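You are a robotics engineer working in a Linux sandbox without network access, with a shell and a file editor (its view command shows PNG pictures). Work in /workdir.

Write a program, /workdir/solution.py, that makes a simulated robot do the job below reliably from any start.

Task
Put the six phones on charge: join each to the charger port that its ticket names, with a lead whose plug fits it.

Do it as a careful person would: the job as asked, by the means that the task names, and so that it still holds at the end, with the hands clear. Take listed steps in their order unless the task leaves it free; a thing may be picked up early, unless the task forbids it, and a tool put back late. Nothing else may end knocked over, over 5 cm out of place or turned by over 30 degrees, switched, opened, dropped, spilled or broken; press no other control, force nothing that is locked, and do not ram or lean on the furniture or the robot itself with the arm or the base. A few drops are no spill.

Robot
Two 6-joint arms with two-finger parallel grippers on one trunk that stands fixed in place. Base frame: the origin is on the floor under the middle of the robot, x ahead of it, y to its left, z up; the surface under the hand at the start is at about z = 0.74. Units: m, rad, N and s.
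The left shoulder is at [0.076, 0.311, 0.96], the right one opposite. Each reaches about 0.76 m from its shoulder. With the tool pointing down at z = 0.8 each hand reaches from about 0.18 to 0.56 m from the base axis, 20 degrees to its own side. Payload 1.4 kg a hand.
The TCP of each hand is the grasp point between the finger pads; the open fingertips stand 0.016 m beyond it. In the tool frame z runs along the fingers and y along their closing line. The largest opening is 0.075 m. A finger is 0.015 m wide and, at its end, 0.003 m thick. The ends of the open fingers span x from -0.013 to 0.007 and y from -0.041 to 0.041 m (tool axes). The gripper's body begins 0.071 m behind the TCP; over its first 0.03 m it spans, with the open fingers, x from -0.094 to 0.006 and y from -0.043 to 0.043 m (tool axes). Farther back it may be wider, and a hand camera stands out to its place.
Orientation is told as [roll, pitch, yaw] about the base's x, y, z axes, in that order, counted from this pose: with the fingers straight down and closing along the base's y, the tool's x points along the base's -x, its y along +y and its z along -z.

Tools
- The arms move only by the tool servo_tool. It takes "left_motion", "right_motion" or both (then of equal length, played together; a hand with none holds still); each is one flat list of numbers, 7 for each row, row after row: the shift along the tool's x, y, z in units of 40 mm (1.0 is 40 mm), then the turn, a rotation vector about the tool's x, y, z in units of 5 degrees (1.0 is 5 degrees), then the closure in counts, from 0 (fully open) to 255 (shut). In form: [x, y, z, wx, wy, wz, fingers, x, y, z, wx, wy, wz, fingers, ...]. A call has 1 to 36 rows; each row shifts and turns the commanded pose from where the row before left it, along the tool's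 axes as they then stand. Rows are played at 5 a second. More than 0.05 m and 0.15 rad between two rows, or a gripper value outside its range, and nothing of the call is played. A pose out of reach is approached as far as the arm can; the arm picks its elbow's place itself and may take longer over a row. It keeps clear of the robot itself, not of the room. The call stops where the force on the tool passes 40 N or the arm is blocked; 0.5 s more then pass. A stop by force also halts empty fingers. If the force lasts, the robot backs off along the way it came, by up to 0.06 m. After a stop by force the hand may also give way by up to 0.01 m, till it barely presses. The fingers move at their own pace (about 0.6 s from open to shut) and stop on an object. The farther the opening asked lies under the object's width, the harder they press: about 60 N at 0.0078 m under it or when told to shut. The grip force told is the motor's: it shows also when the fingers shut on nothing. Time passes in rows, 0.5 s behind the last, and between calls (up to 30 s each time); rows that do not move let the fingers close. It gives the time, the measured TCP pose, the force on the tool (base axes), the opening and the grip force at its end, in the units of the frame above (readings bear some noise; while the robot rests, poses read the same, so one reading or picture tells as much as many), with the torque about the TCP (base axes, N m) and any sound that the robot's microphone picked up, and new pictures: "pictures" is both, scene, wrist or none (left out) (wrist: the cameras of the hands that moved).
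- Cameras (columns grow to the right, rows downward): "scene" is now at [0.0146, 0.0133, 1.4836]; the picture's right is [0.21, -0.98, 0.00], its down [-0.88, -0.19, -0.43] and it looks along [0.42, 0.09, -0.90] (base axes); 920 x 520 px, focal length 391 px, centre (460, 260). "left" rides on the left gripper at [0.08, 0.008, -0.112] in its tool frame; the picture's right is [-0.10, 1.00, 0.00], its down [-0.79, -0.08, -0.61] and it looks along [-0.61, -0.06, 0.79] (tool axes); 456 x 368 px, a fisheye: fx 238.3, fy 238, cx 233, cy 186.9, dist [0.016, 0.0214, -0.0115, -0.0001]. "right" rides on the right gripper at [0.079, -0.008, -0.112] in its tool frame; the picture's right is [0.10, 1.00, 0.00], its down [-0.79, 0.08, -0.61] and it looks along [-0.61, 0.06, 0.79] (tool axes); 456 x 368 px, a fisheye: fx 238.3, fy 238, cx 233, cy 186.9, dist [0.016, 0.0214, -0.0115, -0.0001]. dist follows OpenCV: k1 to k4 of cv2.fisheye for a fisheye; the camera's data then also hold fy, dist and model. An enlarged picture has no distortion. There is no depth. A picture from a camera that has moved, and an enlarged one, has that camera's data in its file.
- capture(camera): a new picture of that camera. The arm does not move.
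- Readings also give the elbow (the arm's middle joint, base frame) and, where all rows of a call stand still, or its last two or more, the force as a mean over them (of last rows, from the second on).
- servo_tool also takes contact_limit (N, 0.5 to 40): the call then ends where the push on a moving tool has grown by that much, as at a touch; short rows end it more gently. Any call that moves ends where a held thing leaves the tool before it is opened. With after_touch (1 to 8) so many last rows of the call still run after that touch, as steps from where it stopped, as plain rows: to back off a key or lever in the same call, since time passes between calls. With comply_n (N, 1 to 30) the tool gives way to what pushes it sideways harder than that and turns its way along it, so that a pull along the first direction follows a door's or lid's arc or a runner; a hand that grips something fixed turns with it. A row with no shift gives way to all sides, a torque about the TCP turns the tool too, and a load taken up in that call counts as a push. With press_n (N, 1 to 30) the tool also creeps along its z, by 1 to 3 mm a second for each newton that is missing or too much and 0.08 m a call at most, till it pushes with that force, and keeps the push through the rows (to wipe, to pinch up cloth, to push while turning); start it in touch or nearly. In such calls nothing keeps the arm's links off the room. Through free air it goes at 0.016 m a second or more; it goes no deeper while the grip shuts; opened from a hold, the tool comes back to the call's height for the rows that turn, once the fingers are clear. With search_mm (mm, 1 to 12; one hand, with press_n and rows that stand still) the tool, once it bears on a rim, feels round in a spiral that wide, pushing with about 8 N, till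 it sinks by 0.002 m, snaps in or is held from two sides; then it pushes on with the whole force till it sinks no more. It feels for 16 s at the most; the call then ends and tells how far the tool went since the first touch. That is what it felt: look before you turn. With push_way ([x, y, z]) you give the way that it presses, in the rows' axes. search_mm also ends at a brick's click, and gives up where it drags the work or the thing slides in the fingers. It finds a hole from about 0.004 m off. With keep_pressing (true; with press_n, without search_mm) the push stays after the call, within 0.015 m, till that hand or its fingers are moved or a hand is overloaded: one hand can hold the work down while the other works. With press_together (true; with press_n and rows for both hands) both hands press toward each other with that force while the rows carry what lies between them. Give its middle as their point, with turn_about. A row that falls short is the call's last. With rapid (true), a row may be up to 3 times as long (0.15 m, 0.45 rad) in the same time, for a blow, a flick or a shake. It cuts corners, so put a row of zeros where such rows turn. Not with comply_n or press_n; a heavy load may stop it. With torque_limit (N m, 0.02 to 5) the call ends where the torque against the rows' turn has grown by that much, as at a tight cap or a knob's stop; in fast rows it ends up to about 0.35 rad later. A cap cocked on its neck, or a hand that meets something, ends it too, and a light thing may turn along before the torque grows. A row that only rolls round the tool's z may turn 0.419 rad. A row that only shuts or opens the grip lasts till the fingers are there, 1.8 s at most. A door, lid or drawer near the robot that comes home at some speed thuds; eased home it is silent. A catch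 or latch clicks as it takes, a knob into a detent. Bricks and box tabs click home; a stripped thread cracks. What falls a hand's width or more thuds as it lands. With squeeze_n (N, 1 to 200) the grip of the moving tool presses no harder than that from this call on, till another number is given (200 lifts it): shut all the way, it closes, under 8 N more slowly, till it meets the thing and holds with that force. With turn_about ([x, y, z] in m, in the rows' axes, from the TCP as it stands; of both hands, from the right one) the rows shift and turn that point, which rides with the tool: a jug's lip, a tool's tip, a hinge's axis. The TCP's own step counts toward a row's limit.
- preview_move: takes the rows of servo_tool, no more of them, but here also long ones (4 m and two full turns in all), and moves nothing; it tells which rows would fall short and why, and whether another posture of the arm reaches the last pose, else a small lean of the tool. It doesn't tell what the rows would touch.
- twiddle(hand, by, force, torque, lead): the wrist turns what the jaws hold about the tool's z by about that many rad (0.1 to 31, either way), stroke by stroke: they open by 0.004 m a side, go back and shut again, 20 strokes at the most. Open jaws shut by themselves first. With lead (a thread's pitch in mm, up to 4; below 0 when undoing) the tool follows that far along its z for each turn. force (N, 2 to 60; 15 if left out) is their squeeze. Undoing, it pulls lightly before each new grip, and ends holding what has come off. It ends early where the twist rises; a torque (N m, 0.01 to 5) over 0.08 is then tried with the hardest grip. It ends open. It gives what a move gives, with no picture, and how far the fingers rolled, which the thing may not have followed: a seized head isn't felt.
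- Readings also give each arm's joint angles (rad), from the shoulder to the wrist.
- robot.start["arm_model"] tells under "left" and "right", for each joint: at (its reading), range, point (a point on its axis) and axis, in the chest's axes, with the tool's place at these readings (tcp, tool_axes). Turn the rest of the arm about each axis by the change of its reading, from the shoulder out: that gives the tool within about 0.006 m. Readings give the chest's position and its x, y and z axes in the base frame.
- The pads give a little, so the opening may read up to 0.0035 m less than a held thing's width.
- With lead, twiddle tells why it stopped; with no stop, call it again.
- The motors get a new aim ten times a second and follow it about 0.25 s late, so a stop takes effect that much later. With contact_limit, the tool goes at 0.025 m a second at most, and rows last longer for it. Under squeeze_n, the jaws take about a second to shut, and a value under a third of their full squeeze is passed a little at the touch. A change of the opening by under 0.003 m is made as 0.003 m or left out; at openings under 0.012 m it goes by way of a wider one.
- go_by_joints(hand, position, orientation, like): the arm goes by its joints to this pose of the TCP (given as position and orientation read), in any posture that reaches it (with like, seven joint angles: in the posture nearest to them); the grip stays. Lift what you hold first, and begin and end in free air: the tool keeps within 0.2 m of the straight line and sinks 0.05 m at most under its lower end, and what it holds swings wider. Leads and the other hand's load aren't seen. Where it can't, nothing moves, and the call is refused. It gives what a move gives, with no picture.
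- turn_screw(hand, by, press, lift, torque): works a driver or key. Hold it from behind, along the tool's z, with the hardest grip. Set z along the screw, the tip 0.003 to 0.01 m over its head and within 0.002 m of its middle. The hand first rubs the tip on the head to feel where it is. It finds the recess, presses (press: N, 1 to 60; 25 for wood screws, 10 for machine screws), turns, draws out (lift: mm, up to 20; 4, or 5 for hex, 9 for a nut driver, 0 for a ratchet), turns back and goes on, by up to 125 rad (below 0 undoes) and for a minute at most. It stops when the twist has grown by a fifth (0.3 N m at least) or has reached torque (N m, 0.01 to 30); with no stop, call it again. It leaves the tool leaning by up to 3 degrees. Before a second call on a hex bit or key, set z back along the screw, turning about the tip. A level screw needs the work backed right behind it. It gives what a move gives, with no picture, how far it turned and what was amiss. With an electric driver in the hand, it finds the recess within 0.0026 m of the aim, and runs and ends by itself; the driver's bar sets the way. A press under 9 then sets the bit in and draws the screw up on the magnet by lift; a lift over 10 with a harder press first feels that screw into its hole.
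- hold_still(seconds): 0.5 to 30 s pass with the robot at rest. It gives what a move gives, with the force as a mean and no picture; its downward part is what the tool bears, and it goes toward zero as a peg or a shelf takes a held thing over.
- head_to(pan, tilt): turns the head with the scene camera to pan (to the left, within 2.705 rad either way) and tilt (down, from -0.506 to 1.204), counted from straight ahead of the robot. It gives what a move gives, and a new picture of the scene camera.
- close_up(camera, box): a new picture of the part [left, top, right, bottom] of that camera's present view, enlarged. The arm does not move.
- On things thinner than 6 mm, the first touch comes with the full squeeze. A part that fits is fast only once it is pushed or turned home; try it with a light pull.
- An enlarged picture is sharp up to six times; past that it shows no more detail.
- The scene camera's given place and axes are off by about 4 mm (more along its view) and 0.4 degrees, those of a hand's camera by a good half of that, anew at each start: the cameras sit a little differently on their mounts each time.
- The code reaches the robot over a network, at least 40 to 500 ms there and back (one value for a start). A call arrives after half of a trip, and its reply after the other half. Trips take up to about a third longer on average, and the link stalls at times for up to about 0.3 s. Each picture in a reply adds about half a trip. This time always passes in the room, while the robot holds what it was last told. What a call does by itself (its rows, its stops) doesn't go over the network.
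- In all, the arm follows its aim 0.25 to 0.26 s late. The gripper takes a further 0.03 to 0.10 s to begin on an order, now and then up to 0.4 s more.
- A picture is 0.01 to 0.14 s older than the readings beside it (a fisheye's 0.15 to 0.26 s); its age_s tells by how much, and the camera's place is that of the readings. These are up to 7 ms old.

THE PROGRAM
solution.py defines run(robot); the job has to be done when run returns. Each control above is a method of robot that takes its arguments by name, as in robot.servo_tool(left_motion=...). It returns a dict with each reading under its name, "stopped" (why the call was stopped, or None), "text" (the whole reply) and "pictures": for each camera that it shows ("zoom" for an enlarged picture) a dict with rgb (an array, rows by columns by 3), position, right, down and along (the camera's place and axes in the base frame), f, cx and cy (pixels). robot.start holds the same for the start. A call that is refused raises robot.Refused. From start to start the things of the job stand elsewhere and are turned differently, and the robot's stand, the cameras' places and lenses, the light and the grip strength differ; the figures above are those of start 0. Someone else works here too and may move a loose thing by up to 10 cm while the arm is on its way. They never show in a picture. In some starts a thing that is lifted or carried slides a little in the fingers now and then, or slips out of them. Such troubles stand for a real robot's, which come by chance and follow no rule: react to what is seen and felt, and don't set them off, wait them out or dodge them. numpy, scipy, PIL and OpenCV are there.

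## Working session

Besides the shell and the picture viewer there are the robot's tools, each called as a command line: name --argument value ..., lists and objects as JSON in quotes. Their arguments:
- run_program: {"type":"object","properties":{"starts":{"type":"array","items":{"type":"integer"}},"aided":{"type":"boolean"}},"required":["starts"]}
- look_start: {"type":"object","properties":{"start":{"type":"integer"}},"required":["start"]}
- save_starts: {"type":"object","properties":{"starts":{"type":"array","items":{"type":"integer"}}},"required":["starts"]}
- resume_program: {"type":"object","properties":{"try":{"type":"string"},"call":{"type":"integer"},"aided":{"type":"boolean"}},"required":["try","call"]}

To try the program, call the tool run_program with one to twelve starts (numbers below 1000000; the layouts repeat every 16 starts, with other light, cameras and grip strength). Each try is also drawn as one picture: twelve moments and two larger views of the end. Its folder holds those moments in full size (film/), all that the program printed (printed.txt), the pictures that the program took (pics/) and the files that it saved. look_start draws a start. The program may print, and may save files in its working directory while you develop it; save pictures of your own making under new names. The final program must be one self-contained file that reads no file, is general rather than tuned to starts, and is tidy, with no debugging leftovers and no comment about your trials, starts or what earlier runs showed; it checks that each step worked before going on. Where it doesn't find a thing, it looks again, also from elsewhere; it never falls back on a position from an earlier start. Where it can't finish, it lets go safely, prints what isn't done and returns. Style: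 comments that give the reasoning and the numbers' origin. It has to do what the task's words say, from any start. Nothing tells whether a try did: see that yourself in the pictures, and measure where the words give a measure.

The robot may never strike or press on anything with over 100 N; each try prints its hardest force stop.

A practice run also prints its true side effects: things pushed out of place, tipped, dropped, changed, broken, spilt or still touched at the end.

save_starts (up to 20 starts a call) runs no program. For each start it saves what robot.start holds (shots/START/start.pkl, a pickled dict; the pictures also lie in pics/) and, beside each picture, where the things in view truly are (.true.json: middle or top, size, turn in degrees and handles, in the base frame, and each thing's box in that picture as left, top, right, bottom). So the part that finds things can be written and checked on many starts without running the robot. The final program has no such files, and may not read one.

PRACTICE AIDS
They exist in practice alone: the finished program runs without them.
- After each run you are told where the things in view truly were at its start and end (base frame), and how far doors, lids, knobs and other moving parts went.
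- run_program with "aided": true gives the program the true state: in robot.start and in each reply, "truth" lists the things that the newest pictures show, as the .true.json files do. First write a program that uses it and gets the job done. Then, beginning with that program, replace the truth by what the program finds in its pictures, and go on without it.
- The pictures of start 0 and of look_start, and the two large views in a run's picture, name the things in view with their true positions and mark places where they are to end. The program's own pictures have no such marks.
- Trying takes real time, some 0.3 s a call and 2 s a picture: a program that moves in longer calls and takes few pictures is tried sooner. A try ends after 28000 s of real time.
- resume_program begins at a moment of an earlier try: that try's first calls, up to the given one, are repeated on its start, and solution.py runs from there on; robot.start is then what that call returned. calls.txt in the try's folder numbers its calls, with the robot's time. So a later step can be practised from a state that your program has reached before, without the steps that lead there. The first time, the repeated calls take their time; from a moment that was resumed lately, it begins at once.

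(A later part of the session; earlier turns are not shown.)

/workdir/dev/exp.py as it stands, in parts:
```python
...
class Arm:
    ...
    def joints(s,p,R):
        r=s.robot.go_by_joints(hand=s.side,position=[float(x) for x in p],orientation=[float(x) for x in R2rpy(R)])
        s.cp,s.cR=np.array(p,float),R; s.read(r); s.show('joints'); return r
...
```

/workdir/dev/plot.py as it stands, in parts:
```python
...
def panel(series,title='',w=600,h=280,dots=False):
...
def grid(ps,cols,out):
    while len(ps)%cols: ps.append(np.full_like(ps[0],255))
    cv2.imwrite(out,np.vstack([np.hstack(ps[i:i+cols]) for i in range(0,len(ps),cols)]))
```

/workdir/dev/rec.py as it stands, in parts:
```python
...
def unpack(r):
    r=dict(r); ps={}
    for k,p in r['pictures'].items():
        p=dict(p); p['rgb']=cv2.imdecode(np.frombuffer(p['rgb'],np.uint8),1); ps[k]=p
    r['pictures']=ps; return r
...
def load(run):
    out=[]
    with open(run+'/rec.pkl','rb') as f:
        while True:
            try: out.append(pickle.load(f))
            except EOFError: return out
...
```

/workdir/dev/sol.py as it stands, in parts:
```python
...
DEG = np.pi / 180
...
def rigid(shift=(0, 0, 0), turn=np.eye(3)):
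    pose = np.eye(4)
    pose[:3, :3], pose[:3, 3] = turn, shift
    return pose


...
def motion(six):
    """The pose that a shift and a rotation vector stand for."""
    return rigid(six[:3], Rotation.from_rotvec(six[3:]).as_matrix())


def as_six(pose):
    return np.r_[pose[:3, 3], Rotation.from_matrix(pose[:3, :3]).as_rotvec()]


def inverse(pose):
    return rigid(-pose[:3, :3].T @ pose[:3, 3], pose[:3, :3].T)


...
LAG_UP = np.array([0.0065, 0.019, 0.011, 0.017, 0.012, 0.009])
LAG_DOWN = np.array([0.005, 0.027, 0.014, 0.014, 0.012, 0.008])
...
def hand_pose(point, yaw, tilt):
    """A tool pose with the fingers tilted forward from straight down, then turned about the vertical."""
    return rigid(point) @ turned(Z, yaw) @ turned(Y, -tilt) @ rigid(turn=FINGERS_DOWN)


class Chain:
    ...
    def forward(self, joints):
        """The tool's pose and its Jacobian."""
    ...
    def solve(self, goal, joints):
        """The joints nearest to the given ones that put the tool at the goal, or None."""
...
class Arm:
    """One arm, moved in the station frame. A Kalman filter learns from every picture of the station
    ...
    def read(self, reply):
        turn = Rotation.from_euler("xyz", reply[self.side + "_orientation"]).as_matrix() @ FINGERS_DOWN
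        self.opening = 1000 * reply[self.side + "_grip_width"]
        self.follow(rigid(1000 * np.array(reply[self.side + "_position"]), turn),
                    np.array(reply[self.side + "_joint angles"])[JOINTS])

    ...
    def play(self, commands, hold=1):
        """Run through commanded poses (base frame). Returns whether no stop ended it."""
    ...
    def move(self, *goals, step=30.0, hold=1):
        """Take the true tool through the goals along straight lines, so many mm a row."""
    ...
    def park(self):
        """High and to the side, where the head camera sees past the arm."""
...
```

```bash
cd /workdir && cat > dev/t7.py <<'EOF'
import sys,pickle; sys.path.insert(0,'/workdir/dev')
import numpy as np, plot
np.set_printoptions(precision=2,suppress=True,linewidth=200)
log,J=pickle.load(open(sys.argv[1]+'/log.pkl','rb'))
c=np.array([l[1] for l in log if l[0]=='loop'])*1e3; q=np.array([l[2] for l in log if l[0]=='loop'])*1e3
plot.grid([plot.panel([(c[:,j]-c[0,j],q[:,j]-c[0,j])],f'joint {j+1}: q vs cmd (mrad)',w=560,h=380) for j in range(6)],3,'v/a.png')
for m in range(3):
    e=np.array([l[2]-l[1] for l in log if l[0]==m]); print(m,'mean',e.mean(0)*1e3,'sd',e.std(0)*1e3,'xyz sd',(e@J[:3].T).std(0))
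print(J[:3])
EOF
python3 dev/t7.py runs/018_start3
```

```text
0 mean [ 1.58 -0.08  2.62  2.19  0.52 -1.21] sd [1.71 2.03 2.89 2.42 1.59 1.71] xyz sd [0.6  0.65 0.6 ]
1 mean [ 1.62 -4.76  4.15  0.99 -1.97 -0.22] sd [1.6  3.14 3.29 2.47 1.78 2.14] xyz sd [0.64 0.59 0.75]
2 mean [ 4.37 -4.99  5.56  3.64  2.81  0.64] sd [3.14 2.19 2.46 3.23 2.4  3.82] xyz sd [0.74 1.21 0.58]
[[ -80.79 -138.05 -366.96 -226.07   30.58   -0.06]
 [-420.64   29.2    77.62   47.82  163.44  -43.95]
 [  -0.   -408.22 -285.89  -78.83    7.04    0.27]]
```

View /workdir/v/a.png

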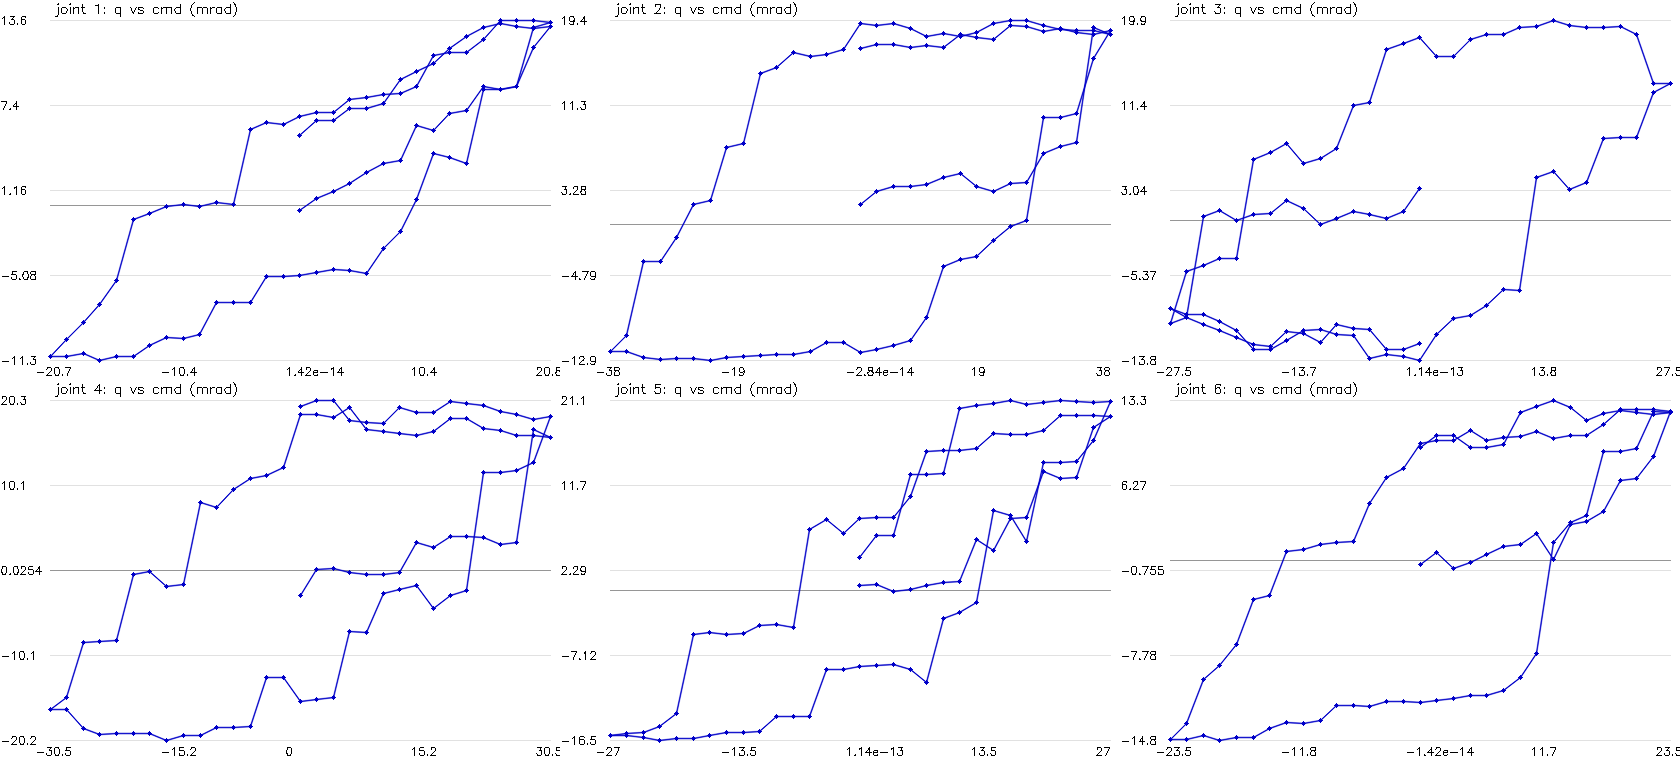

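```bash
cd /workdir && cat > solution.py <<'EOF'
import sys,pickle,time; sys.path.insert(0,'/workdir/dev')
from sol import *
def run(robot):
    np.set_printoptions(precision=2,suppress=True,linewidth=200)
    rng=np.random.default_rng(1)
    arms=[Arm(robot,s) for s in ('left','right')]
    for a in arms: a.park()
    a=arms[int(robot.start['head pan, tilt'][0]*1e3)%2]
    a.foot=rigid((-543,-20,-740)); s=a.sign; H=lambda p:hand_pose(p,0,30*DEG)
    a.move(hand_pose((-150,s*200,130),0,30*DEG))
    a.move(H((-30,s*200,80)),hold=4)
    q0=a.joints.copy(); sg=np.array([1,1,-1,1,1,1]); J=a.chain.forward(q0)[1]
    lag=(LAG_UP+LAG_DOWN)/2; print(a.side,q0)
    for hi,lo,n in ((3,0.8,14),(3,0.5,30),(2.2,0.4,20),(4,0.5,20),(1.6,0.4,16)):
      es=[]
      for k in range(18):
        qd=q0+np.linalg.solve(J,np.r_[rng.normal(size=3)*1.0,0,0,0]); c=qd+(LAG_UP-LAG_DOWN)/2
        seq=[(-1)**i*A for i,A in enumerate(np.linspace(hi,lo,n))]
        a.play([a.chain.forward(c+A*lag*sg)[0] for A in seq+[0]],hold=1); es.append(a.joints-qd)
      e=np.array(es); print(hi,lo,n,'mean',e.mean(0)*1e3,'sd',e.std(0)*1e3,'xyz sd',(e@J[:3].T).std(0))
EOF
```

```text
(no output)
```

run_program --starts '[3,40]'

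```text
start 3: the program ran to its end; ended at 506 s after 94 calls; force stops 0; side effects: none; picture: runs/019_start3/film.png
truly, at the start (base frame, m): white lead middle [0.354, 0.02, 0.744]; white wide plug middle [0.498, -0.008, 0.744], turned -109.0 degrees; white small plug middle [0.477, -0.046, 0.744], turned -106.0 degrees; black lead middle [0.358, 0.369, 0.742]; black wide plug middle [0.498, 0.394, 0.744], turned -88.0 degrees; black pin plug middle [0.504, 0.352, 0.744], turned -88.0 degrees; yellow lead middle [0.301, -0.305, 0.742]; yellow wide plug middle [0.407, -0.209, 0.744], turned -56.0 degrees; yellow small plug middle [0.431, -0.244, 0.744], turned -56.0 degrees; teal lead middle [0.331, 0.234, 0.742]; teal wide plug middle [0.469, 0.198, 0.744], turned -113.0 degrees; teal small plug middle [0.453, 0.159, 0.744], turned -113.0 degrees; pink lead middle [0.296, 0.034, 0.743]; pink wide plug middle [0.428, 0.087, 0.744], turned -77.0 degrees; pink small plug middle [0.44, 0.049, 0.744], turned -76.0 degrees; brown lead middle [0.261, -0.032, 0.742]
truly, at the end (base frame, m): white lead middle [0.354, 0.02, 0.744]; white wide plug middle [0.498, -0.008, 0.744], turned -109.0 degrees; white small plug middle [0.477, -0.046, 0.744], turned -106.0 degrees; black lead middle [0.358, 0.369, 0.742]; black wide plug middle [0.498, 0.394, 0.744], turned -88.0 degrees; black pin plug middle [0.504, 0.352, 0.744], turned -88.0 degrees; yellow lead middle [0.301, -0.305, 0.742]; yellow wide plug middle [0.407, -0.209, 0.744], turned -56.0 degrees; yellow small plug middle [0.431, -0.244, 0.744], turned -56.0 degrees; teal lead middle [0.331, 0.234, 0.742]; teal wide plug middle [0.469, 0.198, 0.744], turned -113.0 degrees; teal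 small plug middle [0.453, 0.159, 0.744], turned -113.0 degrees; pink lead middle [0.296, 0.034, 0.743]; pink wide plug middle [0.428, 0.087, 0.744], turned -77.0 degrees; pink small plug middle [0.44, 0.049, 0.744], turned -76.0 degrees; brown lead middle [0.261, -0.032, 0.742]
left [0.2  0.57 1.79 0.27 1.66 0.17]
3 0.8 14 mean [ 0.7  -1.07  2.64  2.23  1.02 -0.87] sd [1.17 3.22 2.98 2.   1.3  1.32] xyz sd [0.71 0.59 0.91]
3 0.5 30 mean [ 0.64 -0.28  3.85  0.98  0.75 -1.04] sd [1.02 3.37 5.36 4.05 1.14 1.49] xyz sd [0.96 0.44 0.96]
2.2 0.4 20 mean [ 0.98  4.68 -7.59 11.85  0.59 -0.29] sd [1.4  3.45 4.3  3.68 1.5  1.92] xyz sd [0.82 0.58 0.98]
4 0.5 20 mean [-0.41 -3.03 -1.88 12.81 -1.49 -0.58] sd [1.11 2.72 3.45 2.89 1.66 1.97] xyz sd [0.64 0.36 0.63]
1.6 0.4 16 mean [ 0.9  -5.22 -4.18 15.54  2.12 -0.18] sd [1.09 2.98 4.55 3.61 1.43 1.5 ] xyz sd [0.87 0.57 1.07]

start 40: the program ran to its end; ended at 510 s after 94 calls; force stops 0; side effects: none; picture: runs/019_start40/film.png
truly, at the start (base frame, m): white lead middle [0.333, -0.013, 0.742]; white wide plug middle [0.473, 0.021, 0.744], turned -86.0 degrees; white small plug middle [0.476, -0.021, 0.744], turned -86.0 degrees; black lead middle [0.343, 0.351, 0.742]; black wide plug middle [0.483, 0.379, 0.744], turned -87.0 degrees; black pin plug middle [0.49, 0.337, 0.744], turned -87.0 degrees; yellow lead middle [0.378, -0.304, 0.742]; yellow wide plug middle [0.505, -0.237, 0.744], turned -71.0 degrees; yellow small plug middle [0.519, -0.277, 0.744], turned -71.0 degrees; teal lead middle [0.326, 0.212, 0.742]; teal wide plug middle [0.462, 0.256, 0.744], turned -81.0 degrees; teal small plug middle [0.47, 0.214, 0.744], turned -81.0 degrees; pink lead middle [0.332, 0.063, 0.742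]; pink wide plug middle [0.463, 0.12, 0.744], turned -73.0 degrees; pink small plug middle [0.474, 0.079, 0.744], turned -71.0 degrees; brown lead middle [0.29, -0.102, 0.742]
truly, at the end (base frame, m): white lead middle [0.333, -0.013, 0.742]; white wide plug middle [0.473, 0.021, 0.744], turned -86.0 degrees; white small plug middle [0.476, -0.021, 0.744], turned -86.0 degrees; black lead middle [0.343, 0.351, 0.742]; black wide plug middle [0.483, 0.379, 0.744], turned -87.0 degrees; black pin plug middle [0.49, 0.337, 0.744], turned -87.0 degrees; yellow lead middle [0.378, -0.304, 0.742]; yellow wide plug middle [0.505, -0.237, 0.744], turned -71.0 degrees; yellow small plug middle [0.519, -0.277, 0.744], turned -71.0 degrees; teal lead middle [0.326, 0.212, 0.742]; teal wide plug middle [0.462, 0.256, 0.744], turned -81.0 degrees; teal small plug middle [0.47, 0.214, 0.744], turned -81.0 degrees; pink lead middle [0.332, 0.063, 0.742]; pink wide plug middle [0.463, 0.12, 0.744], turned -73.0 degrees; pink small plug middle [0.474, 0.079, 0.744], turned -71.0 degrees; brown lead middle [0.29, -0.102, 0.742]
right [0.29 0.61 1.73 0.3  1.71 0.25]
3 0.8 14 mean [ 1.2  -0.68  0.06  5.73  0.99 -0.33] sd [1.16 2.48 3.23 2.23 0.99 1.15] xyz sd [0.53 0.56 0.45]
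3 0.5 30 mean [ 1.59 -7.48  5.56  1.57 -0.03 -0.74] sd [0.74 2.14 3.91 2.29 0.84 1.09] xyz sd [0.77 0.38 0.64]
2.2 0.4 20 mean [ 1.91 -3.87  8.17  0.91  1.6  -1.11] sd [1.4  3.29 4.02 3.24 1.02 1.68] xyz sd [0.87 0.56 1.17]
4 0.5 20 mean [  2.51 -12.86  23.7  -12.11  -0.98  -2.96] sd [0.91 2.2  4.06 3.87 1.72 1.4 ] xyz sd [0.61 0.44 0.81]
1.6 0.4 16 mean [  2.59  -7.81  21.18 -14.63   0.49  -3.95] sd [1.49 2.6  2.67 1.83 1.57 3.22] xyz sd [0.62 0.53 0.76]
```

```bash
cd /workdir && sed -n 8,10p runs/019_start3/calls.txt | cut -c1-600; cat > solution.py <<'EOF'
import sys,pickle,time; sys.path.insert(0,'/workdir/dev')
from sol import *
def run(robot):
    np.set_printoptions(precision=2,suppress=True,linewidth=200)
    rng=np.random.default_rng(1)
    arms=[Arm(robot,s) for s in ('left','right')]
    for a in arms: a.park()
    a=arms[1]
    a.foot=rigid((-543,-20,-740)); s=a.sign; H=lambda p:hand_pose(p,0,30*DEG)
    a.move(hand_pose((-150,s*200,130),0,30*DEG))
    a.move(H((-100,s*200,150)),hold=4)
    def rows(rs):
        r=robot.servo_tool(right_motion=[float(v) for row in rs for v in list(row)+[0]]); a.read(r); return r
    def probe(tag):
        ps=[]
        for sg in (1,-1):
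            v=np.array([.5,.5,.25,0,0,0])*sg
            rows([v,v,0*v,0*v,-v/2,-v/2,-v/2,-v/4,-v/4,0*v,0*v]); ps.append(as_six(inverse(a.command)@a.reading))
        m=np.mean(ps,0); print(tag,m[:3],m[3:]*1e3,flush=True)
    for k in range(3): probe('base')
    Yv=np.array([0,1,0,0,0,0.])
    for k in range(2):
        for i in range(3): rows([1.006*Yv,-0.503*Yv,-0.503*Yv]*12)
        probe('triple')
    for k in range(4):
        for i in range(3):
            p=np.r_[0,rng.uniform(0.2,0.55,35)*(-1)**np.arange(35),0]; rows(np.diff(p)[:,None]*Yv)
        probe('random y')
    for k in range(4):
        for i in range(30): rows([0.03*Yv,-0.03*Yv])
        probe('small calls')
    c0=a.command
    for k in range(4):
        for i in range(3):
            a.play([c0@motion(np.r_[rng.uniform(8,12,3),rng.uniform(0.02,0.04,3)]*(-1)**j) for j in range(34)]+[c0])
        probe('six')
EOF
```

```text
8 24.9 s servo_tool
9 29.1 s servo_tool
10 33.3 s servo_tool
```

run_program --starts '[40]'

```text
start 40: the program ran to its end; ended at 473 s after 188 calls; force stops 0; side effects: none; picture: runs/020_start40/film.png
truly, at the start (base frame, m): white lead middle [0.333, -0.013, 0.742]; white wide plug middle [0.473, 0.021, 0.744], turned -86.0 degrees; white small plug middle [0.476, -0.021, 0.744], turned -86.0 degrees; black lead middle [0.343, 0.351, 0.742]; black wide plug middle [0.483, 0.379, 0.744], turned -87.0 degrees; black pin plug middle [0.49, 0.337, 0.744], turned -87.0 degrees; yellow lead middle [0.378, -0.304, 0.742]; yellow wide plug middle [0.505, -0.237, 0.744], turned -71.0 degrees; yellow small plug middle [0.519, -0.277, 0.744], turned -71.0 degrees; teal lead middle [0.326, 0.212, 0.742]; teal wide plug middle [0.462, 0.256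, 0.744], turned -81.0 degrees; teal small plug middle [0.47, 0.214, 0.744], turned -81.0 degrees; pink lead middle [0.332, 0.063, 0.742]; pink wide plug middle [0.463, 0.12, 0.744], turned -73.0 degrees; pink small plug middle [0.474, 0.079, 0.744], turned -71.0 degrees; brown lead middle [0.29, -0.102, 0.742]
truly, at the end (base frame, m): white lead middle [0.333, -0.013, 0.742]; white wide plug middle [0.473, 0.021, 0.744], turned -86.0 degrees; white small plug middle [0.476, -0.021, 0.744], turned -86.0 degrees; black lead middle [0.343, 0.351, 0.742]; black wide plug middle [0.483, 0.379, 0.744], turned -87.0 degrees; black pin plug middle [0.49, 0.337, 0.744], turned -87.0 degrees; yellow lead middle [0.378, -0.304, 0.742]; yellow wide plug middle [0.505, -0.237, 0.744], turned -71.0 degrees; yellow small plug middle [0.519, -0.277, 0.744], turned -71.0 degrees; teal lead middle [0.326, 0.212, 0.742]; teal wide plug middle [0.462, 0.256, 0.744], turned -81.0 degrees; teal small plug middle [0.47, 0.214, 0.744], turned -81.0 degrees; pink lead middle [0.332, 0.063, 0.742]; pink wide plug middle [0.463, 0.12, 0.744], turned -73.0 degrees; pink small plug middle [0.474, 0.079, 0.744], turned -71.0 degrees; brown lead middle [0.29, -0.102, 0.742]
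base [ 6.21 -0.87  7.16] [ 6.55 25.3  -6.15]
base [ 6.15 -0.47  6.23] [ 6.78 24.8  -5.7 ]
base [ 6.25 -1.02  6.  ] [ 7.51 24.8  -5.27]
triple [ 5.98 -0.82  6.43] [ 6.78 24.8  -5.7 ]
triple [ 6.15 -0.42  6.45] [ 7.01 24.3  -5.26]
random y [ 6.56 -0.91  5.94] [ 7.04 24.3  -6.14]
random y [ 5.89 -0.17  5.97] [ 6.78 23.8  -5.69]
random y [ 6.08 -0.22  6.32] [ 8.01 25.3  -5.28]
random y [5.71 0.18 5.95] [ 6.04 22.3  -6.12]
small calls [ 5.92 -0.17  6.13] [ 7.04 24.3  -6.15]
small calls [6.26 0.14 5.82] [ 6.24 23.31 -4.79]
small calls [6.24 0.03 6.4 ] [ 7.51 24.3  -5.26]
small calls [6.16 0.08 6.16] [ 7.01 23.8  -5.25]
six [ 5.28 -0.17  5.28] [ 5.12 21.33 -1.22]
six [6.5  0.24 5.75] [ 8.65 23.82 -2.16]
six [ 7.13 -0.71  6.15] [ 4.83 20.3  -7.42]
six [ 7.23 -0.41  5.92] [ 6.   21.81 -5.23]
```

```bash
cd /workdir && cat > dev/t8.py <<'EOF'
import sys; sys.path.insert(0,'/workdir/dev')
from sol import *
from rec import *
log=load('runs/015_start3'); ims=[]
for i,(n,kw,r) in enumerate(log):
    if n=='close_up' and kw['camera']!='scene':
        w=kw['box'][2]-kw['box'][0]
        if w<200:
            p=unpack(r)['pictures']['zoom']; print(i,kw,p['f'],p['rgb'].shape)
            ims.append(cv2.resize(p['rgb'][::-1,::-1,::-1],None,fx=1.9,fy=1.9,interpolation=cv2.INTER_CUBIC))
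print(log[9][2].keys()); print(log[9][2]['text'])
cv2.imwrite('v/a.png',np.vstack([np.hstack(ims[:2]),np.hstack(ims[2:4])]))
EOF
python3 dev/t8.py
```

```text
12 {'camera': 'left', 'box': [148, 82, 320, 255]} 566.7 (456, 456, 3)
14 {'camera': 'left', 'box': [184, 123, 284, 223]} 1046.4 (456, 456, 3)
19 {'camera': 'left', 'box': [141, 145, 305, 308]} 582.4 (456, 456, 3)
21 {'camera': 'left', 'box': [165, 137, 339, 311]} 540.3 (456, 456, 3)
32 {'camera': 'right', 'box': [148, 82, 320, 253]} 566.7 (456, 456, 3)
34 {'camera': 'right', 'box': [184, 122, 284, 222]} 1046.4 (456, 456, 3)
39 {'camera': 'right', 'box': [161, 144, 324, 307]} 587.2 (456, 456, 3)
41 {'camera': 'right', 'box': [126, 137, 300, 311]} 539.6 (456, 456, 3)
dict_keys(['stopped', 'text', '1.72 times; it has an f, cx and cy of its own', 'pictures'])
1.72 times; it has an f, cx and cy of its own
```

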